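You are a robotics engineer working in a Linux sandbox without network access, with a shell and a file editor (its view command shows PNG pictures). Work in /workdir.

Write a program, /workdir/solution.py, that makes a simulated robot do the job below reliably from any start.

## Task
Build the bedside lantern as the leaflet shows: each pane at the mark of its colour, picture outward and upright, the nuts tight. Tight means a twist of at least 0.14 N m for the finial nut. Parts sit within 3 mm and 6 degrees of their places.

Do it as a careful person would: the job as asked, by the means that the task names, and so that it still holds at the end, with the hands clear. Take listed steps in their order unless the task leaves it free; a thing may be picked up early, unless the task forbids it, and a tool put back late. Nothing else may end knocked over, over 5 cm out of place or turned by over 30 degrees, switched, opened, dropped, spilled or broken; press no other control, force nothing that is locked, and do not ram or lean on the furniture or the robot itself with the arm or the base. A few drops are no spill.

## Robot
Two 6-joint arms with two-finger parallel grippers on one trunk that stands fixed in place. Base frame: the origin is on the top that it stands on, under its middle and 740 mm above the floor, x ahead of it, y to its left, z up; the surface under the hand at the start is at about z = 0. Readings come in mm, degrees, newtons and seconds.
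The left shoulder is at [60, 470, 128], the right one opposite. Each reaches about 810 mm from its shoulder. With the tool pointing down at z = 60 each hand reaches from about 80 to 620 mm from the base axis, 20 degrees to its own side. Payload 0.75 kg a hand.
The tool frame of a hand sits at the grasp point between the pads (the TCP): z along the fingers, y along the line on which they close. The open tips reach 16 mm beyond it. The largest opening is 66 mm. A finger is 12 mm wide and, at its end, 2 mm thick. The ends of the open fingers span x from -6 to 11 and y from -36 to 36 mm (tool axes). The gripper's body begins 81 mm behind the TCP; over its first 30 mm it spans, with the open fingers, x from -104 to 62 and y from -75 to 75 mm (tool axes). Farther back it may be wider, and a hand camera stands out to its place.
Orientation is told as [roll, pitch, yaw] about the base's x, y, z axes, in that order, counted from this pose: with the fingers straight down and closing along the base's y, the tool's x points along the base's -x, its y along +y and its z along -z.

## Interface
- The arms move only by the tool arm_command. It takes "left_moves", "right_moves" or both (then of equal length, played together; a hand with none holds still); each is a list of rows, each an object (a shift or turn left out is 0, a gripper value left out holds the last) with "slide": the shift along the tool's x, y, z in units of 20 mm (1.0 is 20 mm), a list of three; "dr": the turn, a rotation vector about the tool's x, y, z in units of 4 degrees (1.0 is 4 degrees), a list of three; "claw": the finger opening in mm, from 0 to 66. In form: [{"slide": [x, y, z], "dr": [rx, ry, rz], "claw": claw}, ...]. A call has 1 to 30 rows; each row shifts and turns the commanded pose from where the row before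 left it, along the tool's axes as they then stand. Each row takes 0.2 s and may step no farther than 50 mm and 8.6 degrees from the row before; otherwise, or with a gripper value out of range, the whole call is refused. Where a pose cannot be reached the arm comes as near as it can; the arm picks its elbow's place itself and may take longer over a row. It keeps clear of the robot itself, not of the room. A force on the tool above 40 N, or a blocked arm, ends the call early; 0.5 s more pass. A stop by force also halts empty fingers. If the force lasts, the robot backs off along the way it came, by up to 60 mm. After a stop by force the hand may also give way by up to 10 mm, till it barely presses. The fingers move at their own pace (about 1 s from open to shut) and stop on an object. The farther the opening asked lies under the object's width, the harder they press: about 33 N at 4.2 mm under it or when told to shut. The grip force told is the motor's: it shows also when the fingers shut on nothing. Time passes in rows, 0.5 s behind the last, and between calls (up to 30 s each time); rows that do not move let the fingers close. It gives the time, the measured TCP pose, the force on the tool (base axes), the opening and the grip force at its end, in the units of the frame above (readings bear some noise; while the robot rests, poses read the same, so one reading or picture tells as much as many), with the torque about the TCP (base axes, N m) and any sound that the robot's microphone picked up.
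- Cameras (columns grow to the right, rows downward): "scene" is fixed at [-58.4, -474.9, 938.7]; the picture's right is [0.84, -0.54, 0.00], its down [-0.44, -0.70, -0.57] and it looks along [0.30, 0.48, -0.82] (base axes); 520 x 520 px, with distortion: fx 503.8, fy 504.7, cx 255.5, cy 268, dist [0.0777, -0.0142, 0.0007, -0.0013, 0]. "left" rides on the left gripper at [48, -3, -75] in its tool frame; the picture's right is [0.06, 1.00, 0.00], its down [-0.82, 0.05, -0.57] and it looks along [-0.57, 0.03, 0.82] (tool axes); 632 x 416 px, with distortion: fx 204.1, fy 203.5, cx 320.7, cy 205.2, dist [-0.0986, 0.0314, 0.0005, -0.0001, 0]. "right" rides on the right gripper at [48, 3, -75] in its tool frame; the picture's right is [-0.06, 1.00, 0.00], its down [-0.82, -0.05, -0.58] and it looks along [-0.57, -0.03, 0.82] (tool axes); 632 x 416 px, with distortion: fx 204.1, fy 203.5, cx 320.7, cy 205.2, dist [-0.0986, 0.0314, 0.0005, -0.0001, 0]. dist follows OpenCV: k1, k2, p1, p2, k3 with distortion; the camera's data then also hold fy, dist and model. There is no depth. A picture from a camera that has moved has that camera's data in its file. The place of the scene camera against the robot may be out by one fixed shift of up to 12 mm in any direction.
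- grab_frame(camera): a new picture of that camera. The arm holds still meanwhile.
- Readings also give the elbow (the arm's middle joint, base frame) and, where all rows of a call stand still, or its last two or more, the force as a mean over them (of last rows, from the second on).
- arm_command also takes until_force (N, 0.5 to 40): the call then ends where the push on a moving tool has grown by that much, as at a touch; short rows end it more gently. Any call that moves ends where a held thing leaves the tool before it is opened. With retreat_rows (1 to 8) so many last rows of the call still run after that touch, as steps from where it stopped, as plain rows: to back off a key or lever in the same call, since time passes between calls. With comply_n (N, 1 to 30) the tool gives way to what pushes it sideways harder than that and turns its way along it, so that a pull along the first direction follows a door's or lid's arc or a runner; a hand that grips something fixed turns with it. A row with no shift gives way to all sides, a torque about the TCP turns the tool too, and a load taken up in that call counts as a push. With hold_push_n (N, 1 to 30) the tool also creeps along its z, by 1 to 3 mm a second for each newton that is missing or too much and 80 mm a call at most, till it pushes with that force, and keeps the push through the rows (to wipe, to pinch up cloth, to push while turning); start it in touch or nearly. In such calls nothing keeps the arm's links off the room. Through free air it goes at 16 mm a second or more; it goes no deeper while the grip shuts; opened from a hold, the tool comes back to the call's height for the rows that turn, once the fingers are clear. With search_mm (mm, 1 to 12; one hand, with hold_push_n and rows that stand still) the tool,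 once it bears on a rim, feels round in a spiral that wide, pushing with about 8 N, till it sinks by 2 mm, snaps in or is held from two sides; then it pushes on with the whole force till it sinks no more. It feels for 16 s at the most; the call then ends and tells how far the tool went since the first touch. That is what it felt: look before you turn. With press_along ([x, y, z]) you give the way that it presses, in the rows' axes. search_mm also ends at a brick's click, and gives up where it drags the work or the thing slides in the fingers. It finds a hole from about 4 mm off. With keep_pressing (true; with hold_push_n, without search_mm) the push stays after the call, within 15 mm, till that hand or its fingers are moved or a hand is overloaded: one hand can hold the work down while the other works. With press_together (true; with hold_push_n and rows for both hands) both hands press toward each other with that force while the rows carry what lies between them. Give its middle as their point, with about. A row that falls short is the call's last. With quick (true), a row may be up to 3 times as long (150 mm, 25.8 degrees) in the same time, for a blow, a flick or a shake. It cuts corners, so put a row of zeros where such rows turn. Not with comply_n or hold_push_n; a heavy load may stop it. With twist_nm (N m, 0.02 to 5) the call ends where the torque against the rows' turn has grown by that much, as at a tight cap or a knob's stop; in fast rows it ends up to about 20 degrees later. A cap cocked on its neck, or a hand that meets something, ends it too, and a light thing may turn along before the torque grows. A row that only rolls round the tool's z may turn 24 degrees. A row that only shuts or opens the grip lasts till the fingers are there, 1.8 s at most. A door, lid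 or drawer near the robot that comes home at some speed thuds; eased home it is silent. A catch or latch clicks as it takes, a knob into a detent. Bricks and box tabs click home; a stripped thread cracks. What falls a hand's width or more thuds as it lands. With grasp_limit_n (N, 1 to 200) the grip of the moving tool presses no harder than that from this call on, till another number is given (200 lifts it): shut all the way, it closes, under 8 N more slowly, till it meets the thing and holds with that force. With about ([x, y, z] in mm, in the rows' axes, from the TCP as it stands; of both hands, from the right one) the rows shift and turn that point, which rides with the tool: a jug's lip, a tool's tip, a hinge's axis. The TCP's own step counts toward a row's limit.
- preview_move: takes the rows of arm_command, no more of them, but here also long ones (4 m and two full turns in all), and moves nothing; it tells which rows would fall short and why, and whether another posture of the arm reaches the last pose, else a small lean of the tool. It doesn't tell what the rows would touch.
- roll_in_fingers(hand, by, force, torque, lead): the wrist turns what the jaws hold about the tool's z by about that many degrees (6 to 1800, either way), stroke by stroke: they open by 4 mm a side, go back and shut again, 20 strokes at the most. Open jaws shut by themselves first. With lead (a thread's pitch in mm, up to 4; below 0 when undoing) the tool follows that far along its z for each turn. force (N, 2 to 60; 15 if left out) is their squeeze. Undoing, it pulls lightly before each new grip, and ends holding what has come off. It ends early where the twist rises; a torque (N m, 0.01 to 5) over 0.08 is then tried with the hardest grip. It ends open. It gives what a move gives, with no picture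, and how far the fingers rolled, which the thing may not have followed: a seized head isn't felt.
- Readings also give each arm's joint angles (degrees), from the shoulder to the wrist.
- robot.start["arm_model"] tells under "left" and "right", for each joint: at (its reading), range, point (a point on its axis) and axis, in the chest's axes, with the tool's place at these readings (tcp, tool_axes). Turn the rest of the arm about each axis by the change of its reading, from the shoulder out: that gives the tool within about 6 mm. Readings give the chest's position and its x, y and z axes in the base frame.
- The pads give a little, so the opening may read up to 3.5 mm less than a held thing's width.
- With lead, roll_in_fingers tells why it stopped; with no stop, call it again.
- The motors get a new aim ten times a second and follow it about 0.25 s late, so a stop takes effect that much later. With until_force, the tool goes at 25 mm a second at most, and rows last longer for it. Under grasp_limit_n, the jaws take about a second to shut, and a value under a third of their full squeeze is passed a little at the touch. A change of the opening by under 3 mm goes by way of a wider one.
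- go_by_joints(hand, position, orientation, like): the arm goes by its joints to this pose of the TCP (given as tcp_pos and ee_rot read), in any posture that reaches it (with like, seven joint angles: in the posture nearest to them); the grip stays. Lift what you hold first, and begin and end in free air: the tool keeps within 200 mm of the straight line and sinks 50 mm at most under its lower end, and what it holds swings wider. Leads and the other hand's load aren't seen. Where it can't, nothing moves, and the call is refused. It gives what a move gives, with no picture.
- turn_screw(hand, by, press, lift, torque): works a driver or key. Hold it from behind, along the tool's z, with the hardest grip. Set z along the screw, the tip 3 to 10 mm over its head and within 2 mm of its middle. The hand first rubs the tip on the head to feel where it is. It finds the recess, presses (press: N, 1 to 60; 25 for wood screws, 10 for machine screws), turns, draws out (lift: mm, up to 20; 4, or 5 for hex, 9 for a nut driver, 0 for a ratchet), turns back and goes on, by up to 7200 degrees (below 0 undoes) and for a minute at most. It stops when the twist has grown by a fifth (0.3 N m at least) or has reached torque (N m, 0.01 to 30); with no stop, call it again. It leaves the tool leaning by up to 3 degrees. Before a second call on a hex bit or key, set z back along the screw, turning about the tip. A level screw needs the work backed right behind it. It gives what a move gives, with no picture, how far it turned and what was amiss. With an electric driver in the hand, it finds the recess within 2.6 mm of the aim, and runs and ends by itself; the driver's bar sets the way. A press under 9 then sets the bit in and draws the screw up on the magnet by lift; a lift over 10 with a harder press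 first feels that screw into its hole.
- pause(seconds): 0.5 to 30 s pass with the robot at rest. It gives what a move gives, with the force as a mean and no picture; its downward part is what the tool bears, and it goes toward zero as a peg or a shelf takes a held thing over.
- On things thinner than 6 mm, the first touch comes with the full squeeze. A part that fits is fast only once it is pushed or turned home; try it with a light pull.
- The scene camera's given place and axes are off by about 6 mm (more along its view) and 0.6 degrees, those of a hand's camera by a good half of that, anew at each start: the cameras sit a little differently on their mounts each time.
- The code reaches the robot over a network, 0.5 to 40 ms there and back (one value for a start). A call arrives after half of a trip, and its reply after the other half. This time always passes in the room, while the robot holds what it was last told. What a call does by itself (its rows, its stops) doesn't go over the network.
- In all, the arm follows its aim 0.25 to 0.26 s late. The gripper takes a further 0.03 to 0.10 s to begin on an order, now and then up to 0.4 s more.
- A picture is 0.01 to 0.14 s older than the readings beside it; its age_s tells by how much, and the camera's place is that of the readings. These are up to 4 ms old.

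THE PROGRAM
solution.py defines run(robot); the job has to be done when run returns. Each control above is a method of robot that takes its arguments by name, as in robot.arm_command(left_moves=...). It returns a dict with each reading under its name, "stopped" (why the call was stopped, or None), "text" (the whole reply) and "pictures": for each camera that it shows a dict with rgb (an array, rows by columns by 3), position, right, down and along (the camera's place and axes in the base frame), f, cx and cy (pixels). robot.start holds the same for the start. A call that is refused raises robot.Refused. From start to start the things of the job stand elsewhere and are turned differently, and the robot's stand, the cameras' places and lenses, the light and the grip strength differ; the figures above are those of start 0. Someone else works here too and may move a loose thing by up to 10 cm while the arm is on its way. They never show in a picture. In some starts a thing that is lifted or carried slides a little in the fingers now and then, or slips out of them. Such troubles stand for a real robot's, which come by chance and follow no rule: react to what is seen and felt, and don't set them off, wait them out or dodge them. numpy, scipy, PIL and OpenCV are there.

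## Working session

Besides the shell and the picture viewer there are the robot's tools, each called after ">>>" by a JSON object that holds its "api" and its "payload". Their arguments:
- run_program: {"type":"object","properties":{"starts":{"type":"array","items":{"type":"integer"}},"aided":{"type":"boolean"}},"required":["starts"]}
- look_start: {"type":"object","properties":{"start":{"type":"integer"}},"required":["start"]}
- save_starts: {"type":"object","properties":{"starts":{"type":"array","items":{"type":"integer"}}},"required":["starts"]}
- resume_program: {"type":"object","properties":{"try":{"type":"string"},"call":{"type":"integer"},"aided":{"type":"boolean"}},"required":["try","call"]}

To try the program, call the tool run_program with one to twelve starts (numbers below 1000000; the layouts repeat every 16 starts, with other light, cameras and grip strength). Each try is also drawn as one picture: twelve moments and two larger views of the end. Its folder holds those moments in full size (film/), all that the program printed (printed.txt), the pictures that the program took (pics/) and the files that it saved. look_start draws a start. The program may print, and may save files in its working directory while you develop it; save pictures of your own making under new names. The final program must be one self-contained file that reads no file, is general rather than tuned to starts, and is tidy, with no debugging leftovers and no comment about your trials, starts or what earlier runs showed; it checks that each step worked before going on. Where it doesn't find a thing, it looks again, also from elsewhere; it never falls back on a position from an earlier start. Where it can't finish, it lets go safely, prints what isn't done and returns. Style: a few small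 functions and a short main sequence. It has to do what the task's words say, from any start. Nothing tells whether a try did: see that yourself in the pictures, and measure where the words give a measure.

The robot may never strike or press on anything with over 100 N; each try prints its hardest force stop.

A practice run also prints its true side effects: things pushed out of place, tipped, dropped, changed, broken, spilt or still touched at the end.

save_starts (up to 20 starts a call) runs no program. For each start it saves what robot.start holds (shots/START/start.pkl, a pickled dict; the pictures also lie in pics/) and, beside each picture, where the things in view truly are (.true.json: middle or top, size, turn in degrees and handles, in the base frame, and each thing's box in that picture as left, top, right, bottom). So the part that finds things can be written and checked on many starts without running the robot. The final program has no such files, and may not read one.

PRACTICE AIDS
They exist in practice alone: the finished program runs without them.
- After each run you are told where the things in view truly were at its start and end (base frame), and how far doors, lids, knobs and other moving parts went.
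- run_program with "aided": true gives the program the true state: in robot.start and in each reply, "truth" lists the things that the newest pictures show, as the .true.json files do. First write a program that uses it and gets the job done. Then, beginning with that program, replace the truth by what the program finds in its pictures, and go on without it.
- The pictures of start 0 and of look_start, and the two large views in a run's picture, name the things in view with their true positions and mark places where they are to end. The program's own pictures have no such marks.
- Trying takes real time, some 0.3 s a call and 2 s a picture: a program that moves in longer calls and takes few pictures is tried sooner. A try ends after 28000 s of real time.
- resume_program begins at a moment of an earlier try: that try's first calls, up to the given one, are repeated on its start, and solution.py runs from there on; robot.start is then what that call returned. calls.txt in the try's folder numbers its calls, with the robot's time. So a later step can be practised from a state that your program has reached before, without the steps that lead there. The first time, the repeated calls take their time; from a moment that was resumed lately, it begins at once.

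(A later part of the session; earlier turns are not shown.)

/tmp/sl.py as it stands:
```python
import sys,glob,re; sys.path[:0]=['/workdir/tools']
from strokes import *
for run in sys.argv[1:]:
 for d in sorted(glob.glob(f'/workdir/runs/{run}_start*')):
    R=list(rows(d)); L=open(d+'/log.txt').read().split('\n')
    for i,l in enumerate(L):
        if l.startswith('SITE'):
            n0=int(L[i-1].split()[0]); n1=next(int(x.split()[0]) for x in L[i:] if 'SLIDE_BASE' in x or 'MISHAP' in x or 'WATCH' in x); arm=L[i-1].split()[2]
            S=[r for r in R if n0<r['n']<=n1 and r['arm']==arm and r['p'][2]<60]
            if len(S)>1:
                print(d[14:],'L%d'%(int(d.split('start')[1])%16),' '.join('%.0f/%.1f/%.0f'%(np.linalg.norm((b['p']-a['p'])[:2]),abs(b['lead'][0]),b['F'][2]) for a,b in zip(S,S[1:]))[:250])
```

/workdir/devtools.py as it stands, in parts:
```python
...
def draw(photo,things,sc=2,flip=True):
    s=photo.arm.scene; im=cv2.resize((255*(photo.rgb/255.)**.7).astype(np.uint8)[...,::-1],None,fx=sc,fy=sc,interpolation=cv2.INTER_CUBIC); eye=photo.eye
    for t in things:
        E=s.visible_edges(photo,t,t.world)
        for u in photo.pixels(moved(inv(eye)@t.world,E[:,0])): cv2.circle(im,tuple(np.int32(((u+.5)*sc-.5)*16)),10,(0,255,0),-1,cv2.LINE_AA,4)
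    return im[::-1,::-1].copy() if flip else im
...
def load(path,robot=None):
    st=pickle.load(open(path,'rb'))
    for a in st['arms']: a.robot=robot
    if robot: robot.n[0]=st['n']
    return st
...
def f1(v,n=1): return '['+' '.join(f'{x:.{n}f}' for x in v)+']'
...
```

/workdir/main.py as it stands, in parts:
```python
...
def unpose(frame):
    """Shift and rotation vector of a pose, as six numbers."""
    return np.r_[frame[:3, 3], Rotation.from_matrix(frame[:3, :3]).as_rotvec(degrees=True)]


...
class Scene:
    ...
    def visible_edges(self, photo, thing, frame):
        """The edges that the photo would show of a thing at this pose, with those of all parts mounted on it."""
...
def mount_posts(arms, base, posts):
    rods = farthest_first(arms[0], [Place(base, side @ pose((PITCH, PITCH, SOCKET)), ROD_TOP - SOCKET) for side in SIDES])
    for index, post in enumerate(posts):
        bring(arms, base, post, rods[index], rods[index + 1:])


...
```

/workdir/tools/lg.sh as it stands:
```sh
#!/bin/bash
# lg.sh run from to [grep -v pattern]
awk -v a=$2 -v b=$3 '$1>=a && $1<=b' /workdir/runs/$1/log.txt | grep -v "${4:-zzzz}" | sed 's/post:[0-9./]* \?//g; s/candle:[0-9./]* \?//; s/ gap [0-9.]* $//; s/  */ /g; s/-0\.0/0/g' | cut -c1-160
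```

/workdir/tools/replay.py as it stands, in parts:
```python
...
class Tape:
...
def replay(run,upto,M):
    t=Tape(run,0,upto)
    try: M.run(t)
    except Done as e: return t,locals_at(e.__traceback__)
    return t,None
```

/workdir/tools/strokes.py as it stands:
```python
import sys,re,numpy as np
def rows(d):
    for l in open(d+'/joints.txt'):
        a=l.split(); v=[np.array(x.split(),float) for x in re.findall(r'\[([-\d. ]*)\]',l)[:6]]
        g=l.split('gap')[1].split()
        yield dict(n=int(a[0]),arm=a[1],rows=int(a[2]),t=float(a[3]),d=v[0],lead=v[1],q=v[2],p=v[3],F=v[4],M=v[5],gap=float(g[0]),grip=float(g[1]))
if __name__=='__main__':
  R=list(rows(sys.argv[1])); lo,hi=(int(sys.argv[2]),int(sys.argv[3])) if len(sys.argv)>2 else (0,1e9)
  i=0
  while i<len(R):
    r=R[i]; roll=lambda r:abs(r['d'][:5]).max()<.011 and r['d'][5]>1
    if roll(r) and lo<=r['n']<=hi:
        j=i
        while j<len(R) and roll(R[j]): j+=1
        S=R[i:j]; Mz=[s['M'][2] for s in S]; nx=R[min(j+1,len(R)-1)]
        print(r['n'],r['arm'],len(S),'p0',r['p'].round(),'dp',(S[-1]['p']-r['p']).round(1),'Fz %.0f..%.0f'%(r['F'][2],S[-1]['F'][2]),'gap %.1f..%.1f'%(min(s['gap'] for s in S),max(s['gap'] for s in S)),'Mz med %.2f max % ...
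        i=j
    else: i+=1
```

```bash
cd /workdir; tools/lg.sh 051_start129 50 700 | grep -v " look \|steer" | cut -c1-200 | head -190
```

```text
50 STOCK base[329 205 9] post[228 345 9] post[228 411 9] post[228 477 9] post[227 542 9] yellow pane[328 375 9] green pane[328 510 9] blue pane[449 376 10] red 
56 INSPECT candle True [319.8 -242.0 2.2] tilt 0 true[315 -246 29]y33.0t0 d[-5 -4 -2]
56 PLAN candle [320 -242 2] right lean 0 effort [0, 0] to [120 -40 1] STOP 1.2 s
64 TAKE_HOLD r t 91.0 gap 36.8 [324.3 -242.5 29.7] [0.8 0.0 -0.9 0.0 -0.2 0.0] true[315 -246 29]y33.0t0 d[-6 -4 -2]
66 along 30.0 at [-0.2 1.1 30.2] [0.5 -0.1 0.2] F [0 1 -5]
68 CHECK_HOLD r t 93.3 gap 36.8 [324.4 -241.2 59.7] [0.4 0.1 -1.5 0.3 -0.4 0.1] true[315 -245 59]y33.0t0 d[-6 -4 -2]
73 CHECK_HOLD r t 96.2 gap 36.8 [121.6 -37.2 65.3] [0.5 0.1 -1.6 0.4 -0.5 0.1] true[114 -43 66]y51.0t1 d[-4 -5 -1]
73 INSERT candle r aside [0.0 0.0 0.0]
79 along 4.2 at [0.3 1.9 2.9] [0.8 -0.5 0.1] F [-1 1 2]
80 along -0.1 at [0.2 1.6 0.8] [0.8 -0.5 0.1] F [0 1 2]
81 along -2.2 at [0.4 2.0 0.6] [1.0 -0.6 0.1] F [1 0 12]
85 CHECK_HOLD r t 101.9 gap 36.8 [123.6 -37.8 28.8] [0.5 0.2 -1.6 0.5 -0.5 0.1] true[116 -43 29]y51.0t1 d[-4 -4 -1]
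85 INSERTED candle depth 0 at [0.3 2.1 0.4] [1.1 -0.5 0.0] true[116 -43 29]y51.0t1 d[-4 -4 -1]
85 SET_DOWN r t 101.9 gap 36.8 [123.6 -37.8 28.8] [0.5 0.2 -1.6 0.5 -0.5 0.1] true[116 -43 29]y51.0t1 d[-4 -4 -1]
89 RELEASE r t 107.6 gap 53.6 [121.6 -36.8 100.5] [120.0 -40.0 1.0 0.0 0.0 15.0] true[116 -43 29]y51.0t1 d[-4 -3 -1]
95 INSPECT candle True [119.2 -38.9 2.0] tilt 0 true[116 -43 29]y51.0t0 d[-3 -4 -2]
95 PLAN candle [119 -39 2] left lean 0 effort [0, 0] to [328 205 27] last 0.8 s
98 MISHAP in take_hold the candle is not where it was
102 RELEASE l t 128.7 gap 54.0 [120.2 -42.7 140.7] [119.2 -38.9 2.0 0.0 -0.1 -56.2] true[111 -94 29]y51.0t0 d[-8 -55 -2]
102 BACK_OFF l t 128.7 gap 54.0 [120.2 -42.7 140.7] [119.2 -38.9 2.0 0.0 -0.1 -56.2] true[111 -94 29]y51.0t0 d[-8 -55 -2]
108 INSPECT base True [327.8 204.4 9.0] tilt 0 true[325 200 86]y-90.0t0 d[-3 -5 0]
114 INSPECT candle True [109.4 -135.7 1.7] tilt 0 true[106 -139 29]y51.0t0 d[-3 -3 -2]
114 PLAN candle [109 -136 2] right lean 0 effort [0, 0] to [120 -40 1] STOP 2.0 s
123 TAKE_HOLD r t 164.5 gap 36.4 [113.1 -135.4 29.6] [0.5 0.0 -1.8 0.0 -0.2 0.0] true[106 -139 29]y51.0t0 d[-4 -3 -2]
125 along 30.1 at [-1.3 1.0 28.7] [0.4 0 -0.1] F [-0 0 -5]
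126 along 35.0 at [-1.5 1.8 34.7] [0.4 0 0] F [0 2 -5]
128 CHECK_HOLD r t 167.5 gap 36.4 [111.5 -134.0 64.2] [0.2 0.1 -1.7 0.3 -0.4 0.1] true[105 -138 64]y50.0t0 d[-3 -4 -2]
133 CHECK_HOLD r t 169.2 gap 36.4 [122.6 -37.7 64.1] [0.1 0.1 -1.6 0.4 -0.4 0.0] true[116 -43 64]y60.0t1 d[-4 -5 -2]
133 INSERT candle r aside [0.0 0.0 0.0]
139 along 4.2 at [0.8 1.7 4.3] [1.1 -0.6 -0.4] F [0 1 2]
140 along 1.3 at [0.7 2.2 1.5] [1.2 -0.7 -0.4] F [1 1 2]
141 along -1.5 at [0.8 2.5 1.4] [1.3 -0.7 -0.4] F [-0 -1 9]
142 along -1.6 at [0.9 3.8 0.8] [1.6 -0.8 -0.4] F [-1 -0 13]
146 CHECK_HOLD r t 175.2 gap 36.4 [123.8 -36.5 29.3] [0.2 0.2 -1.7 0.6 -0.3 0.1] true[117 -41 29]y60.0t2 d[-4 -4 -2]
146 INSERTED candle depth 0 at [0.8 3.7 1.1] [1.4 -0.7 -0.5] true[117 -41 29]y60.0t2 d[-4 -4 -2]
146 SET_DOWN r t 175.2 gap 36.4 [123.8 -36.5 29.3] [0.2 0.2 -1.7 0.6 -0.3 0.1] true[117 -41 29]y60.0t2 d[-4 -4 -2]
150 RELEASE r t 180.9 gap 54.4 [122.1 -36.0 100.7] [120.0 -40.0 1.0 0.0 0.0 15.0] true[117 -41 29]y60.0t2 d[-3 -1 -1]
156 INSPECT candle True [120.0 -37.0 1.7] tilt 0 true[117 -41 29]y60.0t0 d[-3 -4 -2]
156 PLAN candle [120 -37 2] left lean 0 effort [0, 0] to [328 204 27] last 0.8 s
165 TAKE_HOLD l t 204.0 gap 36.4 [122.1 -39.1 28.7] [-0.5 0.0 -2.6 0.0 -0.1 0.0] true[117 -41 29]y60.0t0 d[-4 -4 -2]
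167 along 30.2 at [0.8 -1.0 30.7] [0.2 0.2 -0.2] F [0 -2 -4]
169 CHECK_HOLD l t 206.5 gap 36.4 [122.4 -40.4 59.4] [0.4 0.1 -2.6 0 -1.1 0.1] true[118 -42 60]y60.0t0 d[-3 -5 -2]
172 track l 0.83 [0.5 0.7 0.2 0.0 0.0 0.2] tilt 0.3
172 track r 0.80 [0 0.1 0.0 0 0 0] tilt 0.3
174 WATCH r t 216.5 gap 66.0 [206.7 133.5 189.5] [2.9 0.1 26.4 -0.2 178.9 0] true[324 198 201]y119.0t1 d[-4 -6 106]
176 track l 0.83 [0.4 -0.1 0.0 0 0.1 0] tilt 0.4
176 track r 0.80 [-0.2 -0.3 -0.2 0.1 0 0] tilt 0.2
178 CHECK_HOLD l t 212.1 gap 36.4 [330.8 203.3 91.4] [0 0.1 -2.3 0.1 -0.2 0.0] true[325 199 93]y119.0t1 d[-3 -4 -1]
178 INSERT candle l aside [0.0 0.0 0.0]
183 track l 0.69 [0.2 -0.2 0.0 0.0 0 0.1] tilt 0.2
183 track r 0.83 [-0.1 0.1 0 0 0.0 0] tilt 0.2
184 along 9.0 at [3.4 -1.4 8.6] [-0.7 -0.5 0.4] F [-3 2 1]
187 along 5.9 at [0.2 -0.9 6.1] [-0.4 0.6 0.0] F [-4 3 1]
189 along 2.1 at [0.3 -0.1 4.4] [0.0 0.6 0.2] F [-2 3 2]
190 along 1.4 at [-0.3 -0.3 0.8] [0.1 1.1 0.2] F [-0 -0 1]
191 along -2.2 at [-0.5 -0.1 0.1] [0.0 1.0 -0.1] F [2 -1 15]
193 track l 0.73 [0.1 -0.2 -0.1 0.0 -0.1 0] tilt 0.2
193 track r 0.83 [0 0.1 0.0 0 0.0 0] tilt 0.2
195 CHECK_HOLD l t 229.0 gap 36.4 [331.4 203.4 53.8] [0.2 0.1 -2.8 0.0 -0.7 -0.1] true[326 200 56]y119.0t0 d[-2 -3 -1]
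195 INSERTED candle depth 4 at [-0.2 -0.8 1.1] [0.1 0.4 -0.1] true[326 200 56]y119.0t0 d[-2 -3 -1]
195 SET_DOWN l t 229.0 gap 36.4 [331.4 203.4 53.8] [0.2 0.1 -2.8 0.0 -0.7 -0.1] true[326 200 56]y119.0t0 d[-2 -3 -1]
199 track l 0.71 [0.7 0.4 0.4 0.5 -0.1 0.2] tilt 0.3
201 track l 0.73 [0.7 -0.6 -0.1 -0.4 0.2 -0.6] tilt 0.1
203 track l 0.72 [0.6 -0.3 0.0 -0.1 -0.1 -0.1] tilt 0.2
205 track l 0.70 [0.4 -0.6 0.0 0.3 0 -0.2] tilt 0.1
207 track l 0.69 [0.6 -0.3 -0.1 0.0 0 -0.2] tilt 0.2
209 track l 0.70 [0.4 -0.2 0.0 0.0 -0.1 0.3] tilt 0.2
211 track l 0.67 [0.0 -0.6 0.1 -0.1 -0.1 -0.4] tilt 0.2
211 SLIDE_BASE l t 242.6 gap 36.4 [278.0 172.7 54.5] [0.2 0.1 -2.9 0.1 -1.1 -0.2] true[273 169 56]y119.0t0 d[-2 -4 -1]
215 RELEASE l t 248.2 gap 54.4 [276.2 172.9 125.6] [0.0 0.0 18.0 0.0 0.0 0.0] true[273 169 56]y119.0t0 d[-3 -4 -0]
215 DONE candle t 248.2 cpu 26 base [276.0 173.0 9.0 0.1 -0.2 -0.9]
215 PLAN post [228 345 9] left lean -10.0 effort [2, 0] to [330 117 27] last 0.3 s
223 TAKE_HOLD l t 258.6 gap 21.2 [228.8 342.2 102.1] [0.7 0.0 -0.8 0.0 -0.1 0.0] true[225 340 69]y-90.0t0 d[-4 -4 3]
225 along 30.1 at [0.4 0.4 29.5] [-0.2 0.2 0.1] F [1 1 -4]
226 along 51.0 at [0.6 -1.0 51.5] [-0.2 0 0.1] F [0 0 -4]
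228 CHECK_HOLD l t 261.8 gap 21.2 [229.4 341.1 153.6] [4.2 0.1 23.9 -0.7 -1.5 0.4] true[226 338 120]y-90.0t1 d[-4 -3 27]
231 go_by_joints right None clock 270.4
231 WATCH r t 270.4 gap 66.0 [445.4 -77.3 301.1] [19.5 1.3 119.0 0.6 -171.5 1.1] true[226 338 120]y-90.0t1 d[-103 223 -137]
233 track l 0.83 [0.8 -1.0 -0.1 -0.1 0.0 -0.2] tilt 0.2
233 track r 0.85 [-0.6 -0.3 0.0 0 0.0 0.1] tilt 0.2
235 CHECK_HOLD l t 265.7 gap 21.2 [327.8 114.0 318.5] [4.2 0.1 23.7 -0.8 -1.4 0.3] true[324 112 284]y-90.0t2 d[-4 -4 26]
235 INSERT post l aside [0.0 0.0 0.0]
240 track l 0.86 [-0.3 0.0 0 0 0 0.1] tilt 0.2
240 track r 0.88 [-0.2 -0.1 0 0.0 0 0] tilt 0.2
241 along 141.2 at [2.0 -1.2 141.9] [0.6 -0.5 0.0] F [-4 4 -4]
243 along 137.8 at [0.3 0.5 140.4] [0.1 -0.2 -0.1] F [-2 2 -1]
245 along 135.1 at [-0.8 -0.4 136.5] [-0.5 0.1 0.0] F [-4 3 -3]
246 along 130 at [0.3 -1.6 130.4] [-1.0 0.7 0.1] F [2 -2 3]
248 track l 0.85 [-0.1 -0.2 0 -0.1 0 -0.1] tilt 0.2
248 track r 0.88 [0.0 0.1 0 0.0 0.0 0.0] tilt 0.2
250 CHECK_HOLD l t 281.1 gap 21.2 [330.5 111.1 278.4] [4.4 0.2 23.5 -0.7 -1.3 0.1] true[326 109 244]y-90.0t2 d[-3 -5 26]
251 along 119 at [-1.5 0.4 114.4] [-1.6 1.3 0.1] F [6 -8 3]
253 track l 0.85 [0.2 -0.5 0.0 -0.1 0 0.0] tilt 0.3
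253 track r 0.87 [0 0.1 0.0 0.0 0.0 0] tilt 0.3
255 CHECK_HOLD l t 282.8 gap 21.2 [330.0 111.9 261.9] [4.3 0.2 23.5 -0.6 -1.1 0.1] true[325 110 227]y-91.0t3 d[-3 -5 25]
256 along 92.3 at [-1.2 0.2 92.7] [-1.5 1.5 0.0] F [7 -9 3]
257 along 70.7 at [-0.7 0.4 70.9] [-1.5 1.6 -0.3] F [7 -8 3]
258 along 48.9 at [-1.1 0.9 51.0] [-1.4 1.6 -0.1] F [4 -4 4]
259 along 29.0 at [-1.7 1.1 29.0] [-1.3 1.5 -0.3] F [0 -0 5]
260 along 14.5 at [-1.6 1.0 16.0] [-1.2 1.4 -0.3] F [-2 1 5]
261 along 8.0 at [-1.7 0.7 7.1] [-1.3 1.4 -0.3] F [-2 2 6]
262 along 3.5 at [-1.9 0.6 3.8] [-1.2 1.3 -0.4] F [-0 1 5]
263 along 0.8 at [-2.0 1.0 -0.3] [-1.4 1.5 -0.3] F [-4 4 4]
264 along -3.3 at [-2.3 1.4 -1.5] [-1.5 1.6 -0.3] F [-1 2 5]
265 along -4.5 at [-2.5 1.6 -4.9] [-1.6 1.6 -0.2] F [-2 2 4]
266 along -7.9 at [-2.4 1.4 -8.3] [-1.6 1.6 -0.3] F [-1 1 5]
267 along -11 at [-2.2 1.4 -10.9] [-1.5 1.6 -0.3] F [-2 2 5]
269 track l 0.81 [-0.7 -0.6 -0.1 0.0 0.0 0.3] tilt 0.3
269 track r 0.83 [0.1 0.0 0 0.0 0.0 -0.1] tilt 0.2
271 CHECK_HOLD l t 294.8 gap 21.2 [329.5 112.0 136.5] [4.3 0.2 23.9 -0.8 -1.1 0.1] true[325 111 102]y-91.0t1 d[-3 -4 26]
271 NOTIN post depth 136 at [-1.8 1.8 -11.4] [-1.3 1.6 -0.6] true[325 111 102]y-91.0t1 d[-3 -4 26]
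273 along 18.6 at [-0.8 2.1 16.9] [-1.2 2.0 -0.4] F [-0 0 -5]
274 along 46.9 at [-0.5 1.6 48.1] [-1.2 1.8 -0.5] F [0 0 -5]
275 along 78.1 at [0.2 1.4 79.5] [-0.9 1.6 -0.5] F [-2 2 -4]
276 along 109.5 at [0.4 1.7 109.9] [-0.9 1.6 -0.6] F [-6 5 -5]
277 along 139.9 at [-0.7 0.7 139.3] [-1.2 1.6 -0.4] F [-6 5 -5]
278 along 164.0 at [-0.9 0.2 164.2] [-1.1 1.3 -0.4] F [-7 6 -6]
280 track l 0.84 [0.8 0.6 0 0.0 0.0 -0.2] tilt 0.2
280 track r 0.88 [-0.6 -0.7 -0.1 0 0.0 0.1] tilt 0.2
282 CHECK_HOLD l t 304.3 gap 21.2 [328.8 111.1 312.1] [4.0 0.1 24.4 -0.9 -1.2 0.4] true[325 109 278]y-91.0t1 d[-2 -4 27]
282 INSERT post l aside [0.0 0.0 0.0]
287 track l 0.84 [-0.4 0 0.0 0 0.0 0.1] tilt 0.2
287 track r 0.88 [0.1 0.3 0.0 0.0 0.0 0] tilt 0.2
288 along 140.9 at [-0.8 -1.9 140.3] [0.1 -0.6 0.1] F [-1 2 -1]
291 along 137.1 at [-0.1 0.3 138.9] [0.0 0.0 0.3] F [-3 2 -0]
292 along 135.9 at [0 -0.4 135.0] [-0.2 0.3 0.1] F [-5 5 -5]
293 along 130 at [-0.3 -0.7 129.7] [-0.9 0.8 0.2] F [0 1 1]
295 track l 0.87 [0.2 -0.6 0.0 -0.1 0 0] tilt 0.2
295 track r 0.88 [0.1 0.3 0.0 0.0 0.0 0.0] tilt 0.2
297 CHECK_HOLD l t 314.8 gap 21.2 [329.7 112.0 278.4] [3.7 0.2 24.2 -1.0 -1.3 0.3] true[326 110 244]y-90.0t1 d[-3 -4 26]
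298 along 119 at [-0.2 0.8 115.6] [-1.0 1.3 0.1] F [8 -8 4]
300 track l 0.86 [0.2 -0.3 0 0 0 0] tilt 0.2
300 track r 0.88 [0 0.2 0.1 0.0 0 0.0] tilt 0.2
302 CHECK_HOLD l t 316.5 gap 21.2 [330.3 112.4 263.6] [3.8 0.2 24.1 -1.1 -1.6 0.4] true[326 110 229]y-90.0t1 d[-3 -4 26]
303 along 93.4 at [-0.1 0.1 93.2] [-0.8 0.9 -0.2] F [6 -7 4]
304 along 71.2 at [-0.1 -0.1 71.8] [-0.8 0.8 -0.2] F [7 -7 3]
305 along 49.8 at [-0.6 -0.5 51.6] [-0.8 0.7 -0.1] F [6 -5 2]
306 along 29.6 at [-1.1 -0.8 29.0] [-0.8 0.6 -0.3] F [-0 0 3]
307 along 14.5 at [-1.5 -1.0 15.2] [-0.9 0.6 -0.5] F [0 0 3]
308 along 7.6 at [-0.8 -1.1 8.1] [-0.7 0.6 0] F [0 0 3]
309 along 4.1 at [-1.2 -1.3 3.6] [-0.7 0.5 -0.2] F [0 0 3]
310 along 0.6 at [-1.2 -1.0 1.0] [-0.7 0.5 -0.2] F [0 -1 2]
311 along -2.0 at [-1.2 -1.3 -1.6] [-0.8 0.6 -0.4] F [0 -1 4]
312 along -4.6 at [-1.3 -0.9 -4.9] [-0.8 0.6 -0.6] F [0 -0 3]
313 along -7.9 at [-1.1 -0.9 -8.6] [-0.8 0.6 -0.2] F [-1 0 4]
314 along -11 at [-1.1 -1.1 -10.4] [-0.8 0.6 -0.1] F [0 0 4]
316 track l 0.83 [-0.6 0.0 -0.1 0.0 0.0 0.1] tilt 0.2
316 track r 0.84 [0.3 0.2 0 0 0.0 -0.1] tilt 0.2
318 CHECK_HOLD l t 328.5 gap 21.2 [329.2 111.9 137.7] [3.9 0.3 24.2 -1.1 -1.7 0.3] true[325 110 103]y-90.0t1 d[-3 -4 26]
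318 NOTIN post depth 136 at [-0.9 -0.9 -10.5] [-0.7 0.4 -0.1] true[325 110 103]y-90.0t1 d[-3 -4 26]
320 along 19.2 at [-0.2 -1.7 16.5] [-0.8 0.6 0] F [-0 0 -6]
321 along 46.5 at [0.2 -1.3 48.1] [-0.8 0.6 -0.2] F [1 -1 -4]
322 along 78.1 at [0.8 -1.9 78.8] [-0.4 0.5 -0.2] F [-2 1 -4]
323 along 108.8 at [1.0 -2.1 111.1] [-0.4 0.3 0] F [-6 7 -4]
324 along 141.1 at [0.6 -2.3 141.2] [-0.4 0.2 0.0] F [-6 6 -6]
325 along 164.0 at [0.1 -3.4 163.2] [-0.4 -0.1 -0.2] F [-6 6 -7]
327 track l 0.82 [0.8 -0.2 0.0 0.0 0.0 -0.5] tilt 0.2
327 track r 0.88 [0 -0.2 -0.1 0.0 0 0] tilt 0.2
329 CHECK_HOLD l t 337.7 gap 21.2 [329.2 111.0 311.6] [3.8 0.2 24.3 -1.0 -1.8 0.4] true[325 108 277]y-90.0t1 d[-3 -4 26]
329 INSERT post l aside [0.0 -0.6 0.0]
334 track l 0.88 [-1.2 -1.0 0.0 0 0.1 0.0] tilt 0.2
334 track r 0.87 [0.8 0.6 0 0.0 0 0] tilt 0.2
335 along 140.5 at [0.9 -1.7 140.1] [0.4 -0.4 0.2] F [-6 6 -6]
338 along 137.2 at [0.1 -1.2 139.9] [0.3 -0.2 -0.2] F [1 -1 3]
345 along 134.4 at [0.9 -1.8 134.9] [-0.1 0.3 0.1] F [-2 2 -1]
346 along 130 at [0.7 -1.8 130.0] [-0.5 0.8 0.1] F [-6 6 -6]
348 track l 0.84 [0.7 0.7 0.0 0 0 0.0] tilt 0.2
348 track r 0.88 [-0.1 -0.2 -0.1 0.0 0.0 0] tilt 0.2
350 CHECK_HOLD l t 355.0 gap 21.2 [330.0 109.5 278.4] [4.0 0.2 24.6 -1.0 -2.0 0.1] true[326 107 244]y-90.0t1 d[-3 -4 27]
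351 along 119 at [-2.1 -0.5 115.9] [-1.1 1.1 0.3] F [6 -8 4]
353 track l 0.87 [0.1 0.0 0.0 -0.1 0 0] tilt 0.2
353 track r 0.88 [0 -0.1 -0.1 0.0 0 0.0] tilt 0.2
355 CHECK_HOLD l t 356.7 gap 21.2 [328.9 110.7 263.9] [4.0 0.2 24.8 -1.0 -2.0 0.0] true[324 109 229]y-90.0t2 d[-3 -4 27]
356 along 93.3 at [-0.4 -1.3 92.9] [-1.0 0.9 0.2] F [8 -7 3]
357 along 70.9 at [-0.9 -0.2 72.0] [-1.2 1.0 0.2] F [7 -7 3]
358 along 50.0 at [-1.0 -0.4 48.4] [-1.0 0.9 0.2] F [7 -7 2]
359 along 26.4 at [-0.6 -0.5 30.0] [-0.8 0.8 -0.1] F [2 -1 3]
360 along 15.0 at [-0.9 -0.8 16.1] [-0.9 0.8 0.0] F [1 1 4]
361 along 8.1 at [-1.1 -1.0 7.4] [-1.0 0.8 -0.2] F [0 2 4]
362 along 3.7 at [-1.0 -0.9 1.9] [-0.9 0.6 0.0] F [1 -0 3]
363 along -1.1 at [-1.0 -1.2 -1.2] [-0.9 0.5 0.0] F [-1 0 3]
364 along -4.2 at [-1.0 -1.1 -2.7] [-0.9 0.6 0.0] F [-1 2 5]
365 along -5.7 at [-1.0 -1.2 -5.8] [-0.8 0.5 -0.1] F [0 -1 3]
366 along -8.8 at [-1.1 -1.4 -8.4] [-0.8 0.5 -0.1] F [1 -1 4]
367 along -11 at [-1.0 -0.9 -10.5] [-0.9 0.8 0.2] F [-0 2 5]
369 track l 0.80 [-0.1 -0.5 0 0 -0.1 0.2] tilt 0.2
369 track r 0.84 [0.1 0.1 0 0.0 0.0 -0.1] tilt 0.2
371 CHECK_HOLD l t 368.5 gap 21.2 [329.7 110.9 138.2] [4.0 0.4 24.7 -1.2 -2.0 -0.2] true[325 109 104]y-91.0t1 d[-4 -4 27]
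371 NOTIN post depth 136 at [-1.0 -0.2 -10.4] [-0.9 0.7 0.3] true[325 109 104]y-91.0t1 d[-4 -4 27]
373 along 19.7 at [0 -0.4 17.0] [-1.0 1.2 0.6] F [-0 -0 -5]
```

View /workdir/runs/051_start129/film.png

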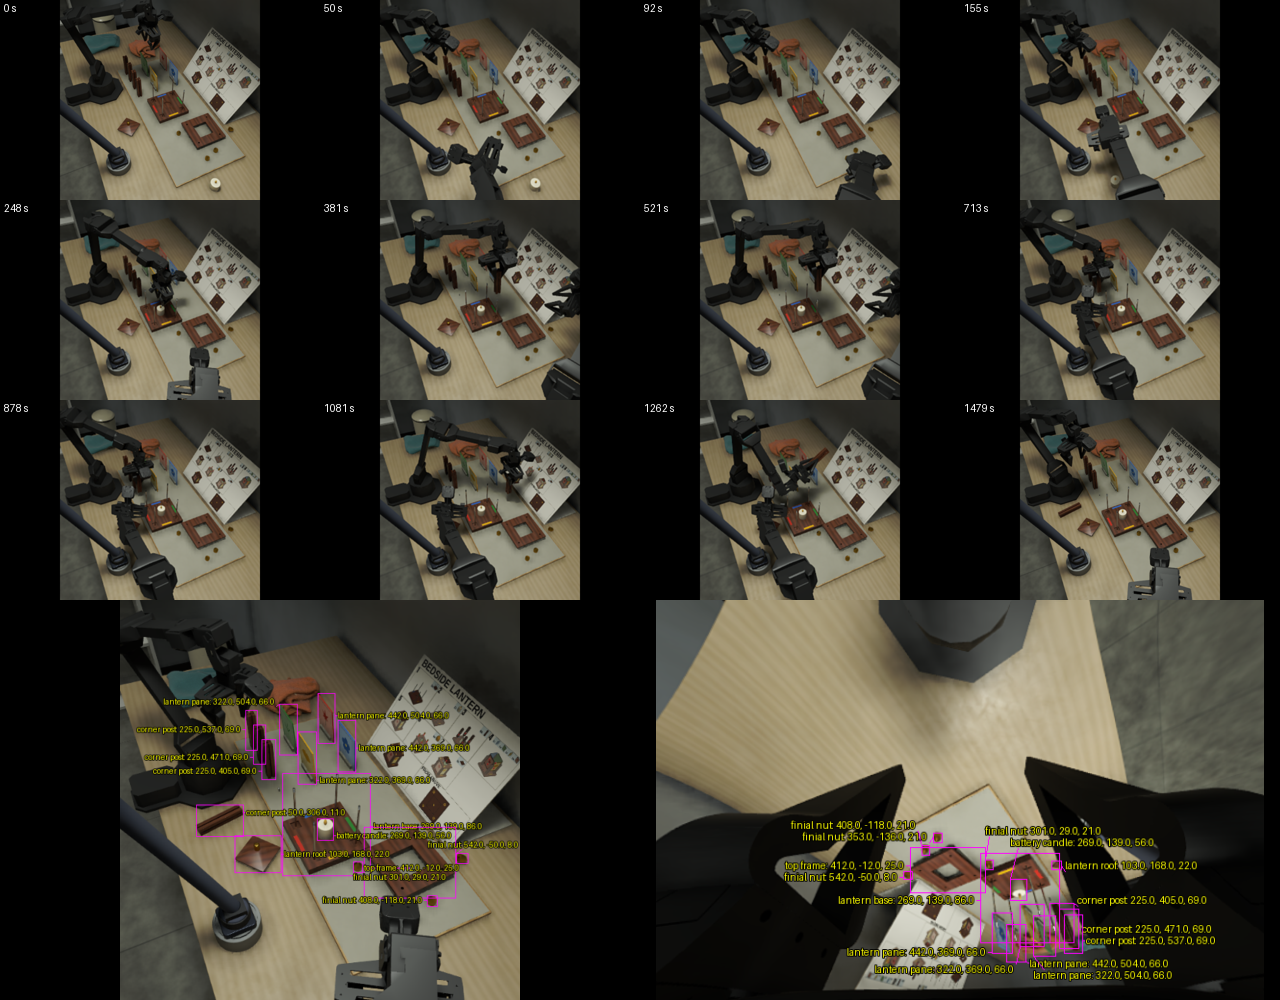

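```bash
cd /workdir; export OMP_NUM_THREADS=1; cat > /tmp/ch.py <<'E'
import sys; sys.path[:0]=['/workdir','/workdir/tools']
from devtools import *
import replay
run,sn,upto=sys.argv[1],sys.argv[2],int(sys.argv[3])
t=replay.Tape(run,0,upto); st=load(f'runs/{run}/{sn}.pkl',t); arms=st['arms']; base=st['base']
jf=M.joint_fit; ims=[]
def joint_fit(photos,thing,frame,cov,*a):
    r=jf(photos,thing,frame,cov,*a)
    if sys._getframe(1).f_code.co_name=='fit':
        L=sys._getframe(1).f_locals
        print(t.n[0],'slide',L['slide'],'angle',L['angle'],'shares',np.round(r[0],2),'edges',[len(thing.scene.visible_edges(p,thing,r[1])) for p in photos],f1(unpose(inv(thing.world)@r[1])))
        if t.n[0]==int(sys.argv[4]) and L['angle']==0 and L['slide'] in(0,24) and len(ims)<2:
            l=thing.local; thing.local=inv(thing.parent.world)@r[1]; ims.append(np.hstack([draw(p,[thing],1) for p in photos])); thing.local=l
    return r
M.joint_fit=joint_fit
try: M.mount_posts(arms,base,st['parts'][1])
except replay.Done: print('done')
cv2.imwrite('/tmp/a.jpg',np.vstack(ims))
E
python3 /tmp/ch.py 051_start129 s01 236 228
```

```text
228 slide 0 angle 0 shares [0.81] edges [120, 5] [0.0 0.7 1.3 0.6 0.1 -0.1]
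228 slide 0 angle -15.0 shares [0.81] edges [120, 5] [0.3 0.6 0.8 0.4 0.4 -0.1]
228 slide 0 angle 15.0 shares [0.82] edges [120, 5] [-0.1 0.9 1.5 0.7 0.0 -0.3]
228 slide 12 angle 0 shares [0.56] edges [122, 9] [4.0 0.6 -11.1 0.6 -2.5 -0.8]
228 slide 12 angle -15.0 shares [0.57 0.63] edges [123, 14] [5.1 1.0 -16.1 0.6 -2.8 0.0]
228 slide 12 angle 15.0 shares [0.76] edges [119, 6] [0.4 0.9 -0.2 0.6 1.0 -0.6]
228 slide 24 angle 0 shares [0.55 0.95] edges [130, 19] [3.1 0.8 -24.5 0.4 -1.8 -0.3]
228 slide 24 angle -15.0 shares [0.45 0.55] edges [140, 30] [7.5 0.8 -39.1 0.3 -3.3 -0.6]
228 slide 24 angle 15.0 shares [0.49 0.82] edges [128, 18] [-0.3 0.5 -26.3 0.2 0.9 -0.4]
228 slide 0 angle 0 shares [0.81] edges [120, 5] [0.1 0.7 1.0 0.6 0.3 -0.0]
235 slide 0 angle 0 shares [0.53 0.68] edges [125, 137] [-3.8 -0.1 3.7 -0.0 2.5 0.0]
235 slide 0 angle -15.0 shares [0.53 0.67] edges [125, 135] [-0.9 0.0 4.6 -0.1 0.5 0.4]
235 slide 0 angle 15.0 shares [0.54 0.68] edges [123, 136] [-4.7 -0.3 6.7 -0.1 3.5 0.2]
235 slide 12 angle 0 shares [0.48 0.54] edges [137, 190] [-3.1 -0.2 -13.4 0.0 1.9 0.1]
235 slide 12 angle -15.0 shares [0.43 0.48] edges [140, 212] [-5.0 0.0 -18.4 0.1 2.9 -0.0]
235 slide 12 angle 15.0 shares [0.48 0.53] edges [133, 189] [-2.9 -0.1 -12.6 -0.1 2.3 0.1]
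235 slide 24 angle 0 shares [0.46 0.48] edges [140, 212] [-6.1 -0.3 -18.0 -0.1 3.4 -0.3]
235 slide 24 angle -15.0 shares [0.28 0.39] edges [150, 152] [12.8 -0.4 -22.7 -0.2 -7.6 0.6]
235 slide 24 angle 15.0 shares [0.44 0.51] edges [140, 212] [-6.1 -0.2 -20.0 -0.1 3.8 -0.2]
235 slide 0 angle 0 shares [0.51 0.64] edges [126, 139] [-0.2 0.2 -0.6 0.2 0.3 -0.2]
done
```

View /tmp/a.jpg

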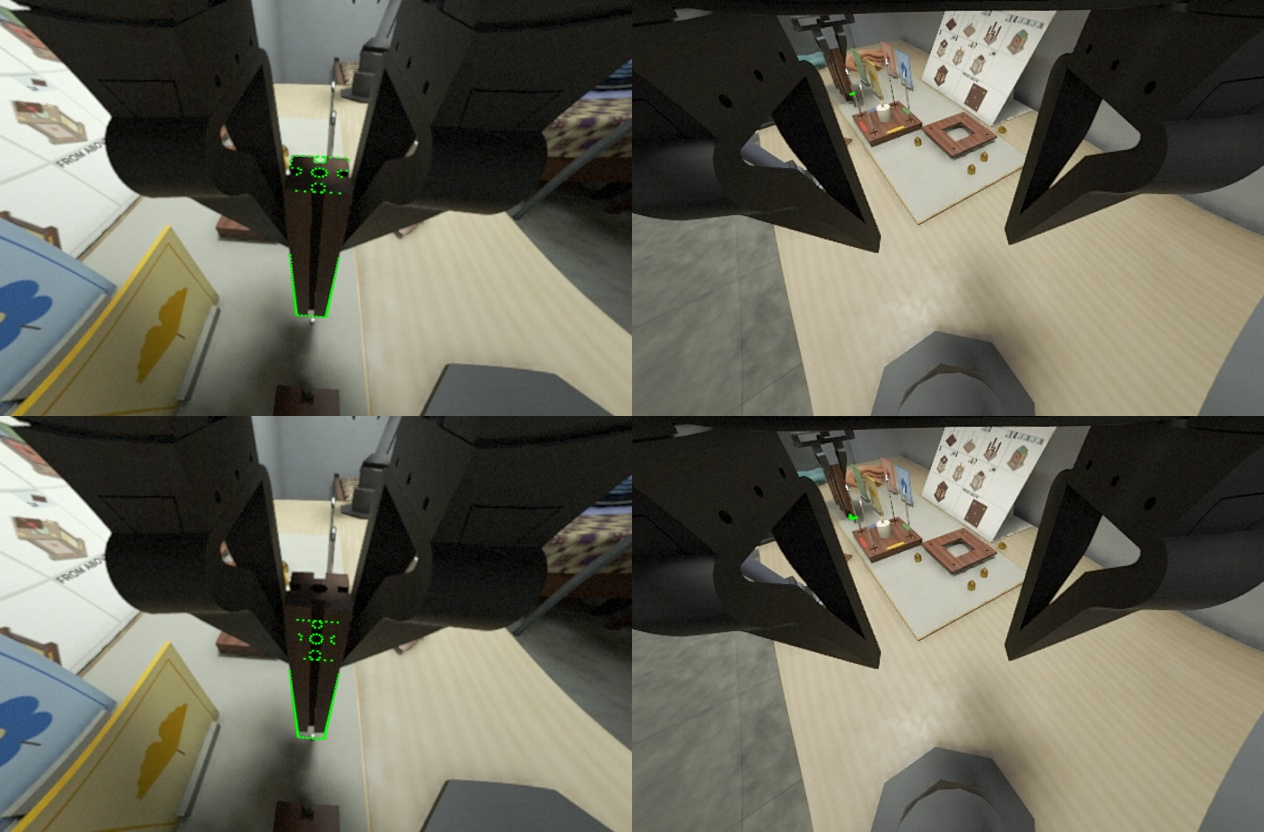

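```bash
cd /workdir; grep -h "TURN\|THREAD\|MISHAP\|STOPPED\|DONE\|SITE\|SLIDE_BASE\|NOTIN" runs/051_start141/log.txt | cut -c1-150; python3 /tmp/sl.py 051
```

```text
SITE [256.5 2.2 7.5] from [168.5 -5.8 7.5 -4.6 -0.6 158.7]
116 SLIDE_BASE r t 136.9 gap 36.6 [222.4 5.8 53.5] [-0.3 -0.3 -3.1 -0.9 -0.2 -0.7] true[234 5 55]y114.0t0 d[9 -1 -2]
120 DONE candle t 127.0 cpu 15 base [223.7 5.6 8.2 0.9 -0.1 -179.6]
194 DONE post t 171.6 cpu 18 base [223.4 6.8 8.5 1.1 -0.3 -179.6]
254 DONE post t 264.8 cpu 23 base [223.4 7.4 8.7 1.4 -0.4 -179.8]
314 DONE post t 320.4 cpu 27 base [223.7 6.7 9.2 1.4 -0.4 -179.7]
369 DONE post t 370.5 cpu 32 base [222.8 6.1 8.8 1.4 -0.7 -179.7]
500 DONE blue pane t 467.1 cpu 42 base [223.6 5.9 8.9 1.2 -0.3 -179.5]
561 DONE red pane t 563.6 cpu 50 base [223.2 5.7 8.9 1.2 -0.4 -179.6]
625 DONE green pane t 626.8 cpu 57 base [222.8 6.0 9.0 1.2 -0.1 -179.7]
691 DONE yellow pane t 692.5 cpu 65 base [222.9 6.7 9.1 1.3 0.3 -179.6]
746 DONE top frame t 723.5 cpu 71 base [223.3 6.2 8.7 0.8 -0.2 -179.3]
814 THREAD True rise 5.1 F [1 1 13]
819 TURN v 0 x 5.1 from 818 thread 5.20 -> 4.45 twist 0.000
830 TURN v 0 x 5.9 from 829 thread 4.45 -> 3.68 twist 0.000
840 TURN v 0 x 5.5 from 839 thread 3.68 -> 2.90 twist 0.000
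850 TURN v 0 x 5.2 from 849 thread 2.90 -> 2.13 twist 0.000
859 TURN v 0 x 5.4 from 858 thread 2.13 -> 1.36 twist 0.000
890 TURN v 0 x 5.5 from 868 thread 1.36 -> 0.59 twist 0.027
924 TURN v 0 x 3.5 from 900 thread 0.59 -> -0.18 twist 0.187
928 DONE nut t 790.6 cpu 82 base [221.1 2.4 8.7 -0.8 0.6 179.2]
1066 THREAD True rise 4.6 F [2 -5 10]
1071 TURN v 0 x 5.1 from 1070 thread 5.20 -> 4.45 twist 0.007
1085 TURN v 0 x 9.3 from 1084 thread 4.45 -> 3.67 twist 0.003
1095 TURN v 0 x 3.1 from 1094 thread 3.67 -> 2.90 twist 0.000
1107 TURN v 0 x 4.3 from 1106 thread 2.90 -> 2.13 twist 0.000
1116 TURN v 0 x 4.4 from 1115 thread 2.13 -> 1.36 twist 0.000
1147 TURN v 0 x 4.3 from 1125 thread 1.36 -> 0.58 twist 0.023
1182 TURN v 0 x 1.7 from 1159 thread 0.58 -> -0.18 twist 0.197
1207 TURN v 0 x 2.3 from 1193 thread -0.18 -> -0.37 twist 0.150
1208 STOPPED left stopped in row 1 (left hand): the held thing left the tool; the commanded pose is now the measured one
1222 TURN v 0 x 3.1 from 1219 thread -0.37 -> -0.48 twist 0.043
1223 STOPPED left stopped in row 1 (left hand): the held thing left the tool; the commanded pose is now the measured one
1232 TURN v 0 x 3.6 from 1230 thread -0.48 -> -0.53 twist 0.153
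1249 TURN v 0 x 1.1 from 1247 thread -0.53 -> -0.58 twist 0.067
1261 TURN v 0 x 5.7 from 1259 thread -0.58 -> -0.62 twist 0.090
1271 TURN v 0 x 5.4 from 1269 thread -0.62 -> -0.67 twist 0.113
1284 TURN v 0 x 2.5 from 1282 thread -0.67 -> -0.72 twist 0.120
1297 TURN v 0 x 5.9 from 1295 thread -0.72 -> -0.77 twist 0.110
1308 TURN v 0 x 4.6 from 1306 thread -0.77 -> -0.82 twist 0.133
1315 MISHAP in tighten a nut turns without getting tight
1350 TURN v 0 x 1.7 from 1348 thread -0.82 -> -0.87 twist 0.167
1365 TURN v 0 x 3.9 from 1361 thread -0.87 -> -0.94 twist 0.180
1381 TURN v 0 x 1.1 from 1375 thread -0.94 -> -1.04 twist 0.170
1398 TURN v 0 x 3.6 from 1394 thread -1.04 -> -1.11 twist 0.163
1411 TURN v 0 x 4.9 from 1408 thread -1.11 -> -1.17 twist 0.197
1415 DONE nut t 1556.1 cpu 329 base [223.7 0.5 9.7 0.1 0.8 178.2]
1472 THREAD True rise 4.3 F [0 2 12]
1476 TURN v 0 x 2.6 from 1475 thread 5.20 -> 4.45 twist 0.007
1486 TURN v 0 x 3.4 from 1485 thread 4.45 -> 3.68 twist 0.003
1499 TURN v 0 x 4.7 from 1498 thread 3.68 -> 2.90 twist 0.000
1512 TURN v 0 x 2.9 from 1511 thread 2.90 -> 2.13 twist 0.003
1521 TURN v 0 x 4.5 from 1520 thread 2.13 -> 1.36 twist 0.000
1547 TURN v 0 x 1.2 from 1534 thread 1.36 -> 0.89 twist 0.053
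1579 TURN v 0 x 1.4 from 1557 thread 0.89 -> 0.11 twist 0.010
1595 TURN v 0 x 1.2 from 1590 thread 0.11 -> -0.07 twist 0.003
1620 TURN v 0 x 4.7 from 1607 thread -0.07 -> -0.27 twist 0.180
1621 STOPPED right stopped in row 1 (right hand): the held thing left the tool; the commanded pose is now the measured one
1633 TURN v 0 x 3.2 from 1631 thread -0.27 -> -0.34 twist 0.000
1634 STOPPED right stopped in row 2 (right hand): the held thing left the tool; the commanded pose is now the measured one
1644 MISHAP in new_stroke the nut is not between the fingers
1644 MISHAP in tighten the nut is not between the fingers
1676 TURN v 0 x 0.6 from 1675 thread -0.34 -> -0.38 twist 0.000
1688 TURN v 0 x 3.5 from 1685 thread -0.38 -> -0.44 twist 0.160
1699 TURN v 0 x 3.5 from 1696 thread -0.44 -> -0.50 twist 0.203
1703 DONE nut t 1840.0 cpu 344 base [204.0 1.9 8.8 1.3 0.4 -176.1]
1793 THREAD True rise 4.7 F [-2 5 10]
1797 TURN v 0 x 6.2 from 1796 thread 5.20 -> 4.47 twist 0.007
1808 TURN v 0 x 5.3 from 1807 thread 4.47 -> 3.70 twist 0.000
1817 TURN v 0 x 4.7 from 1816 thread 3.70 -> 2.93 twist 0.003
1828 TURN v 0 x 7.6 from 1827 thread 2.93 -> 2.15 twist 0.000
1838 TURN v 0 x 5.4 from 1837 thread 2.15 -> 1.38 twist 0.000
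1872 TURN v 0 x 3.5 from 1850 thread 1.38 -> 0.61 twist 0.027
1903 TURN v 0 x 2.9 from 1881 thread 0.61 -> -0.16 twist 0.020
1919 TURN v 0 x 4.4 from 1914 thread -0.16 -> -0.25 twist 0.210
1923 DONE nut t 2156.2 cpu 363 base [168.2 -1.7 7.9 -5.4 -0.0 156.0]
1932 MISHAP in take_hold the roof is not where it was
1993 DONE roof t 2229.9 cpu 379 base [166.5 -1.1 7.9 -5.6 -0.7 154.9]
051_start129 L1 1/1.4/1 11/1.3/-1 7/1.6/2 9/2.0/2 14/1.5/-1 8/1.9/3 10/2.0/-2
051_start133 L5 1/1.2/-1 5/1.7/-1 11/1.7/0 8/2.0/-0 11/2.1/1 10/2.1/1 9/2.4/1 11/2.0/-1
051_start141 L13 1/1.1/0 12/1.0/-2 10/1.3/0 1/2.3/3 9/2.5/4 16/2.0/0 8/2.5/2 4/3.1/2 0/4.3/3
```

```bash
cd /workdir; for r in 130 133; do echo == $r; grep -h "TURN\|THREAD\|MISHAP\|STOPPED\|NOTIN" runs/051_start$r/log.txt | awk '$2=="TURN"{printf "%s(%s@%s) ",$6,$14,$12;next}{print "\n"$0}' | cut -c1-200; done
```

```text
== 130

565 NOTIN blue pane depth 116 at [-4.0 -3.3 109.3] [10.1 0.3 -0.5] true[315 12 196]y89.0t10 d[3 3 -2]

846 THREAD True rise 3.8 F [-2 -3 14]
6.3(0.010@4.44) 5.2(0.000@3.67) 4.4(0.000@2.90) 3.7(0.000@2.13) 6.4(0.000@1.35) 1.9(0.013@0.58) 3.3(0.243@-0.17) 
1052 NOTIN nut depth 3.3 at [0.1 0.3 2.8] [0.8 -0.8 -0.1] true[319 66 174]y65.0t1 d[1 2 -2]

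1052 THREAD False rise 7.2 F [2 -3 12]

1092 THREAD True rise 4.7 F [1 -2 14]
5.0(0.000@4.46) 6.5(0.003@3.69) 4.7(0.007@2.91) 3.9(0.000@2.14) 1.3(0.023@1.37) 2.9(0.030@0.60) 4.5(0.173@-0.18) 5.9(0.200@-0.22) 
1281 THREAD True rise 4.3 F [-3 -6 12]
3.9(0.000@4.47) 5.0(0.013@3.70) 4.0(0.000@2.93) 5.4(0.000@2.16) 4.6(0.003@1.38) 3.2(0.017@0.61) 3.4(0.193@-0.08) 
1496 THREAD True rise 5.0 F [-5 8 11]
6.2(0.000@4.46) 5.4(0.000@3.69) 5.1(0.007@2.92) 7.1(0.000@2.14) 6.0(0.000@1.37) 4.3(0.020@0.60) 5.0(0.230@-0.09) 
== 133

813 THREAD True rise 4.6 F [3 6 13]
5.8(0.000@4.45) 6.2(0.000@3.68) 5.9(0.007@2.90) 4.5(0.007@2.13) 3.3(0.013@1.36) 5.7(0.017@0.59) 4.9(0.197@-0.19) 
1028 THREAD True rise 3.9 F [1 -4 10]
4.8(0.000@4.44) 5.2(0.003@3.67) 5.3(0.000@2.90) 5.3(0.000@2.12) 5.0(0.007@1.35) 4.4(0.023@0.58) 2.1(0.170@-0.10) 3.8(0.100@-0.15) 4.8(0.103@-0.20) 3.3(0.113@-0.26) 3.2(0.093@-0.30) 6.1(0.113@-0.35) 4.
1294 THREAD True rise 4.7 F [-1 0 12]
4.1(0.000@4.47) 4.8(0.000@3.70) 4.3(0.003@2.93) 3.6(0.000@2.15) 3.0(0.000@1.38) 2.2(0.020@0.61) 3.8(0.200@-0.14) 
1508 THREAD True rise 4.4 F [1 -5 13]
5.1(0.003@4.47) 4.3(0.000@3.70) 6.9(0.000@2.93) 4.9(0.000@2.15) 3.9(0.013@1.38) 3.7(0.013@0.61) 2.7(0.177@-0.16) 4.0(0.193@-0.29) 
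```

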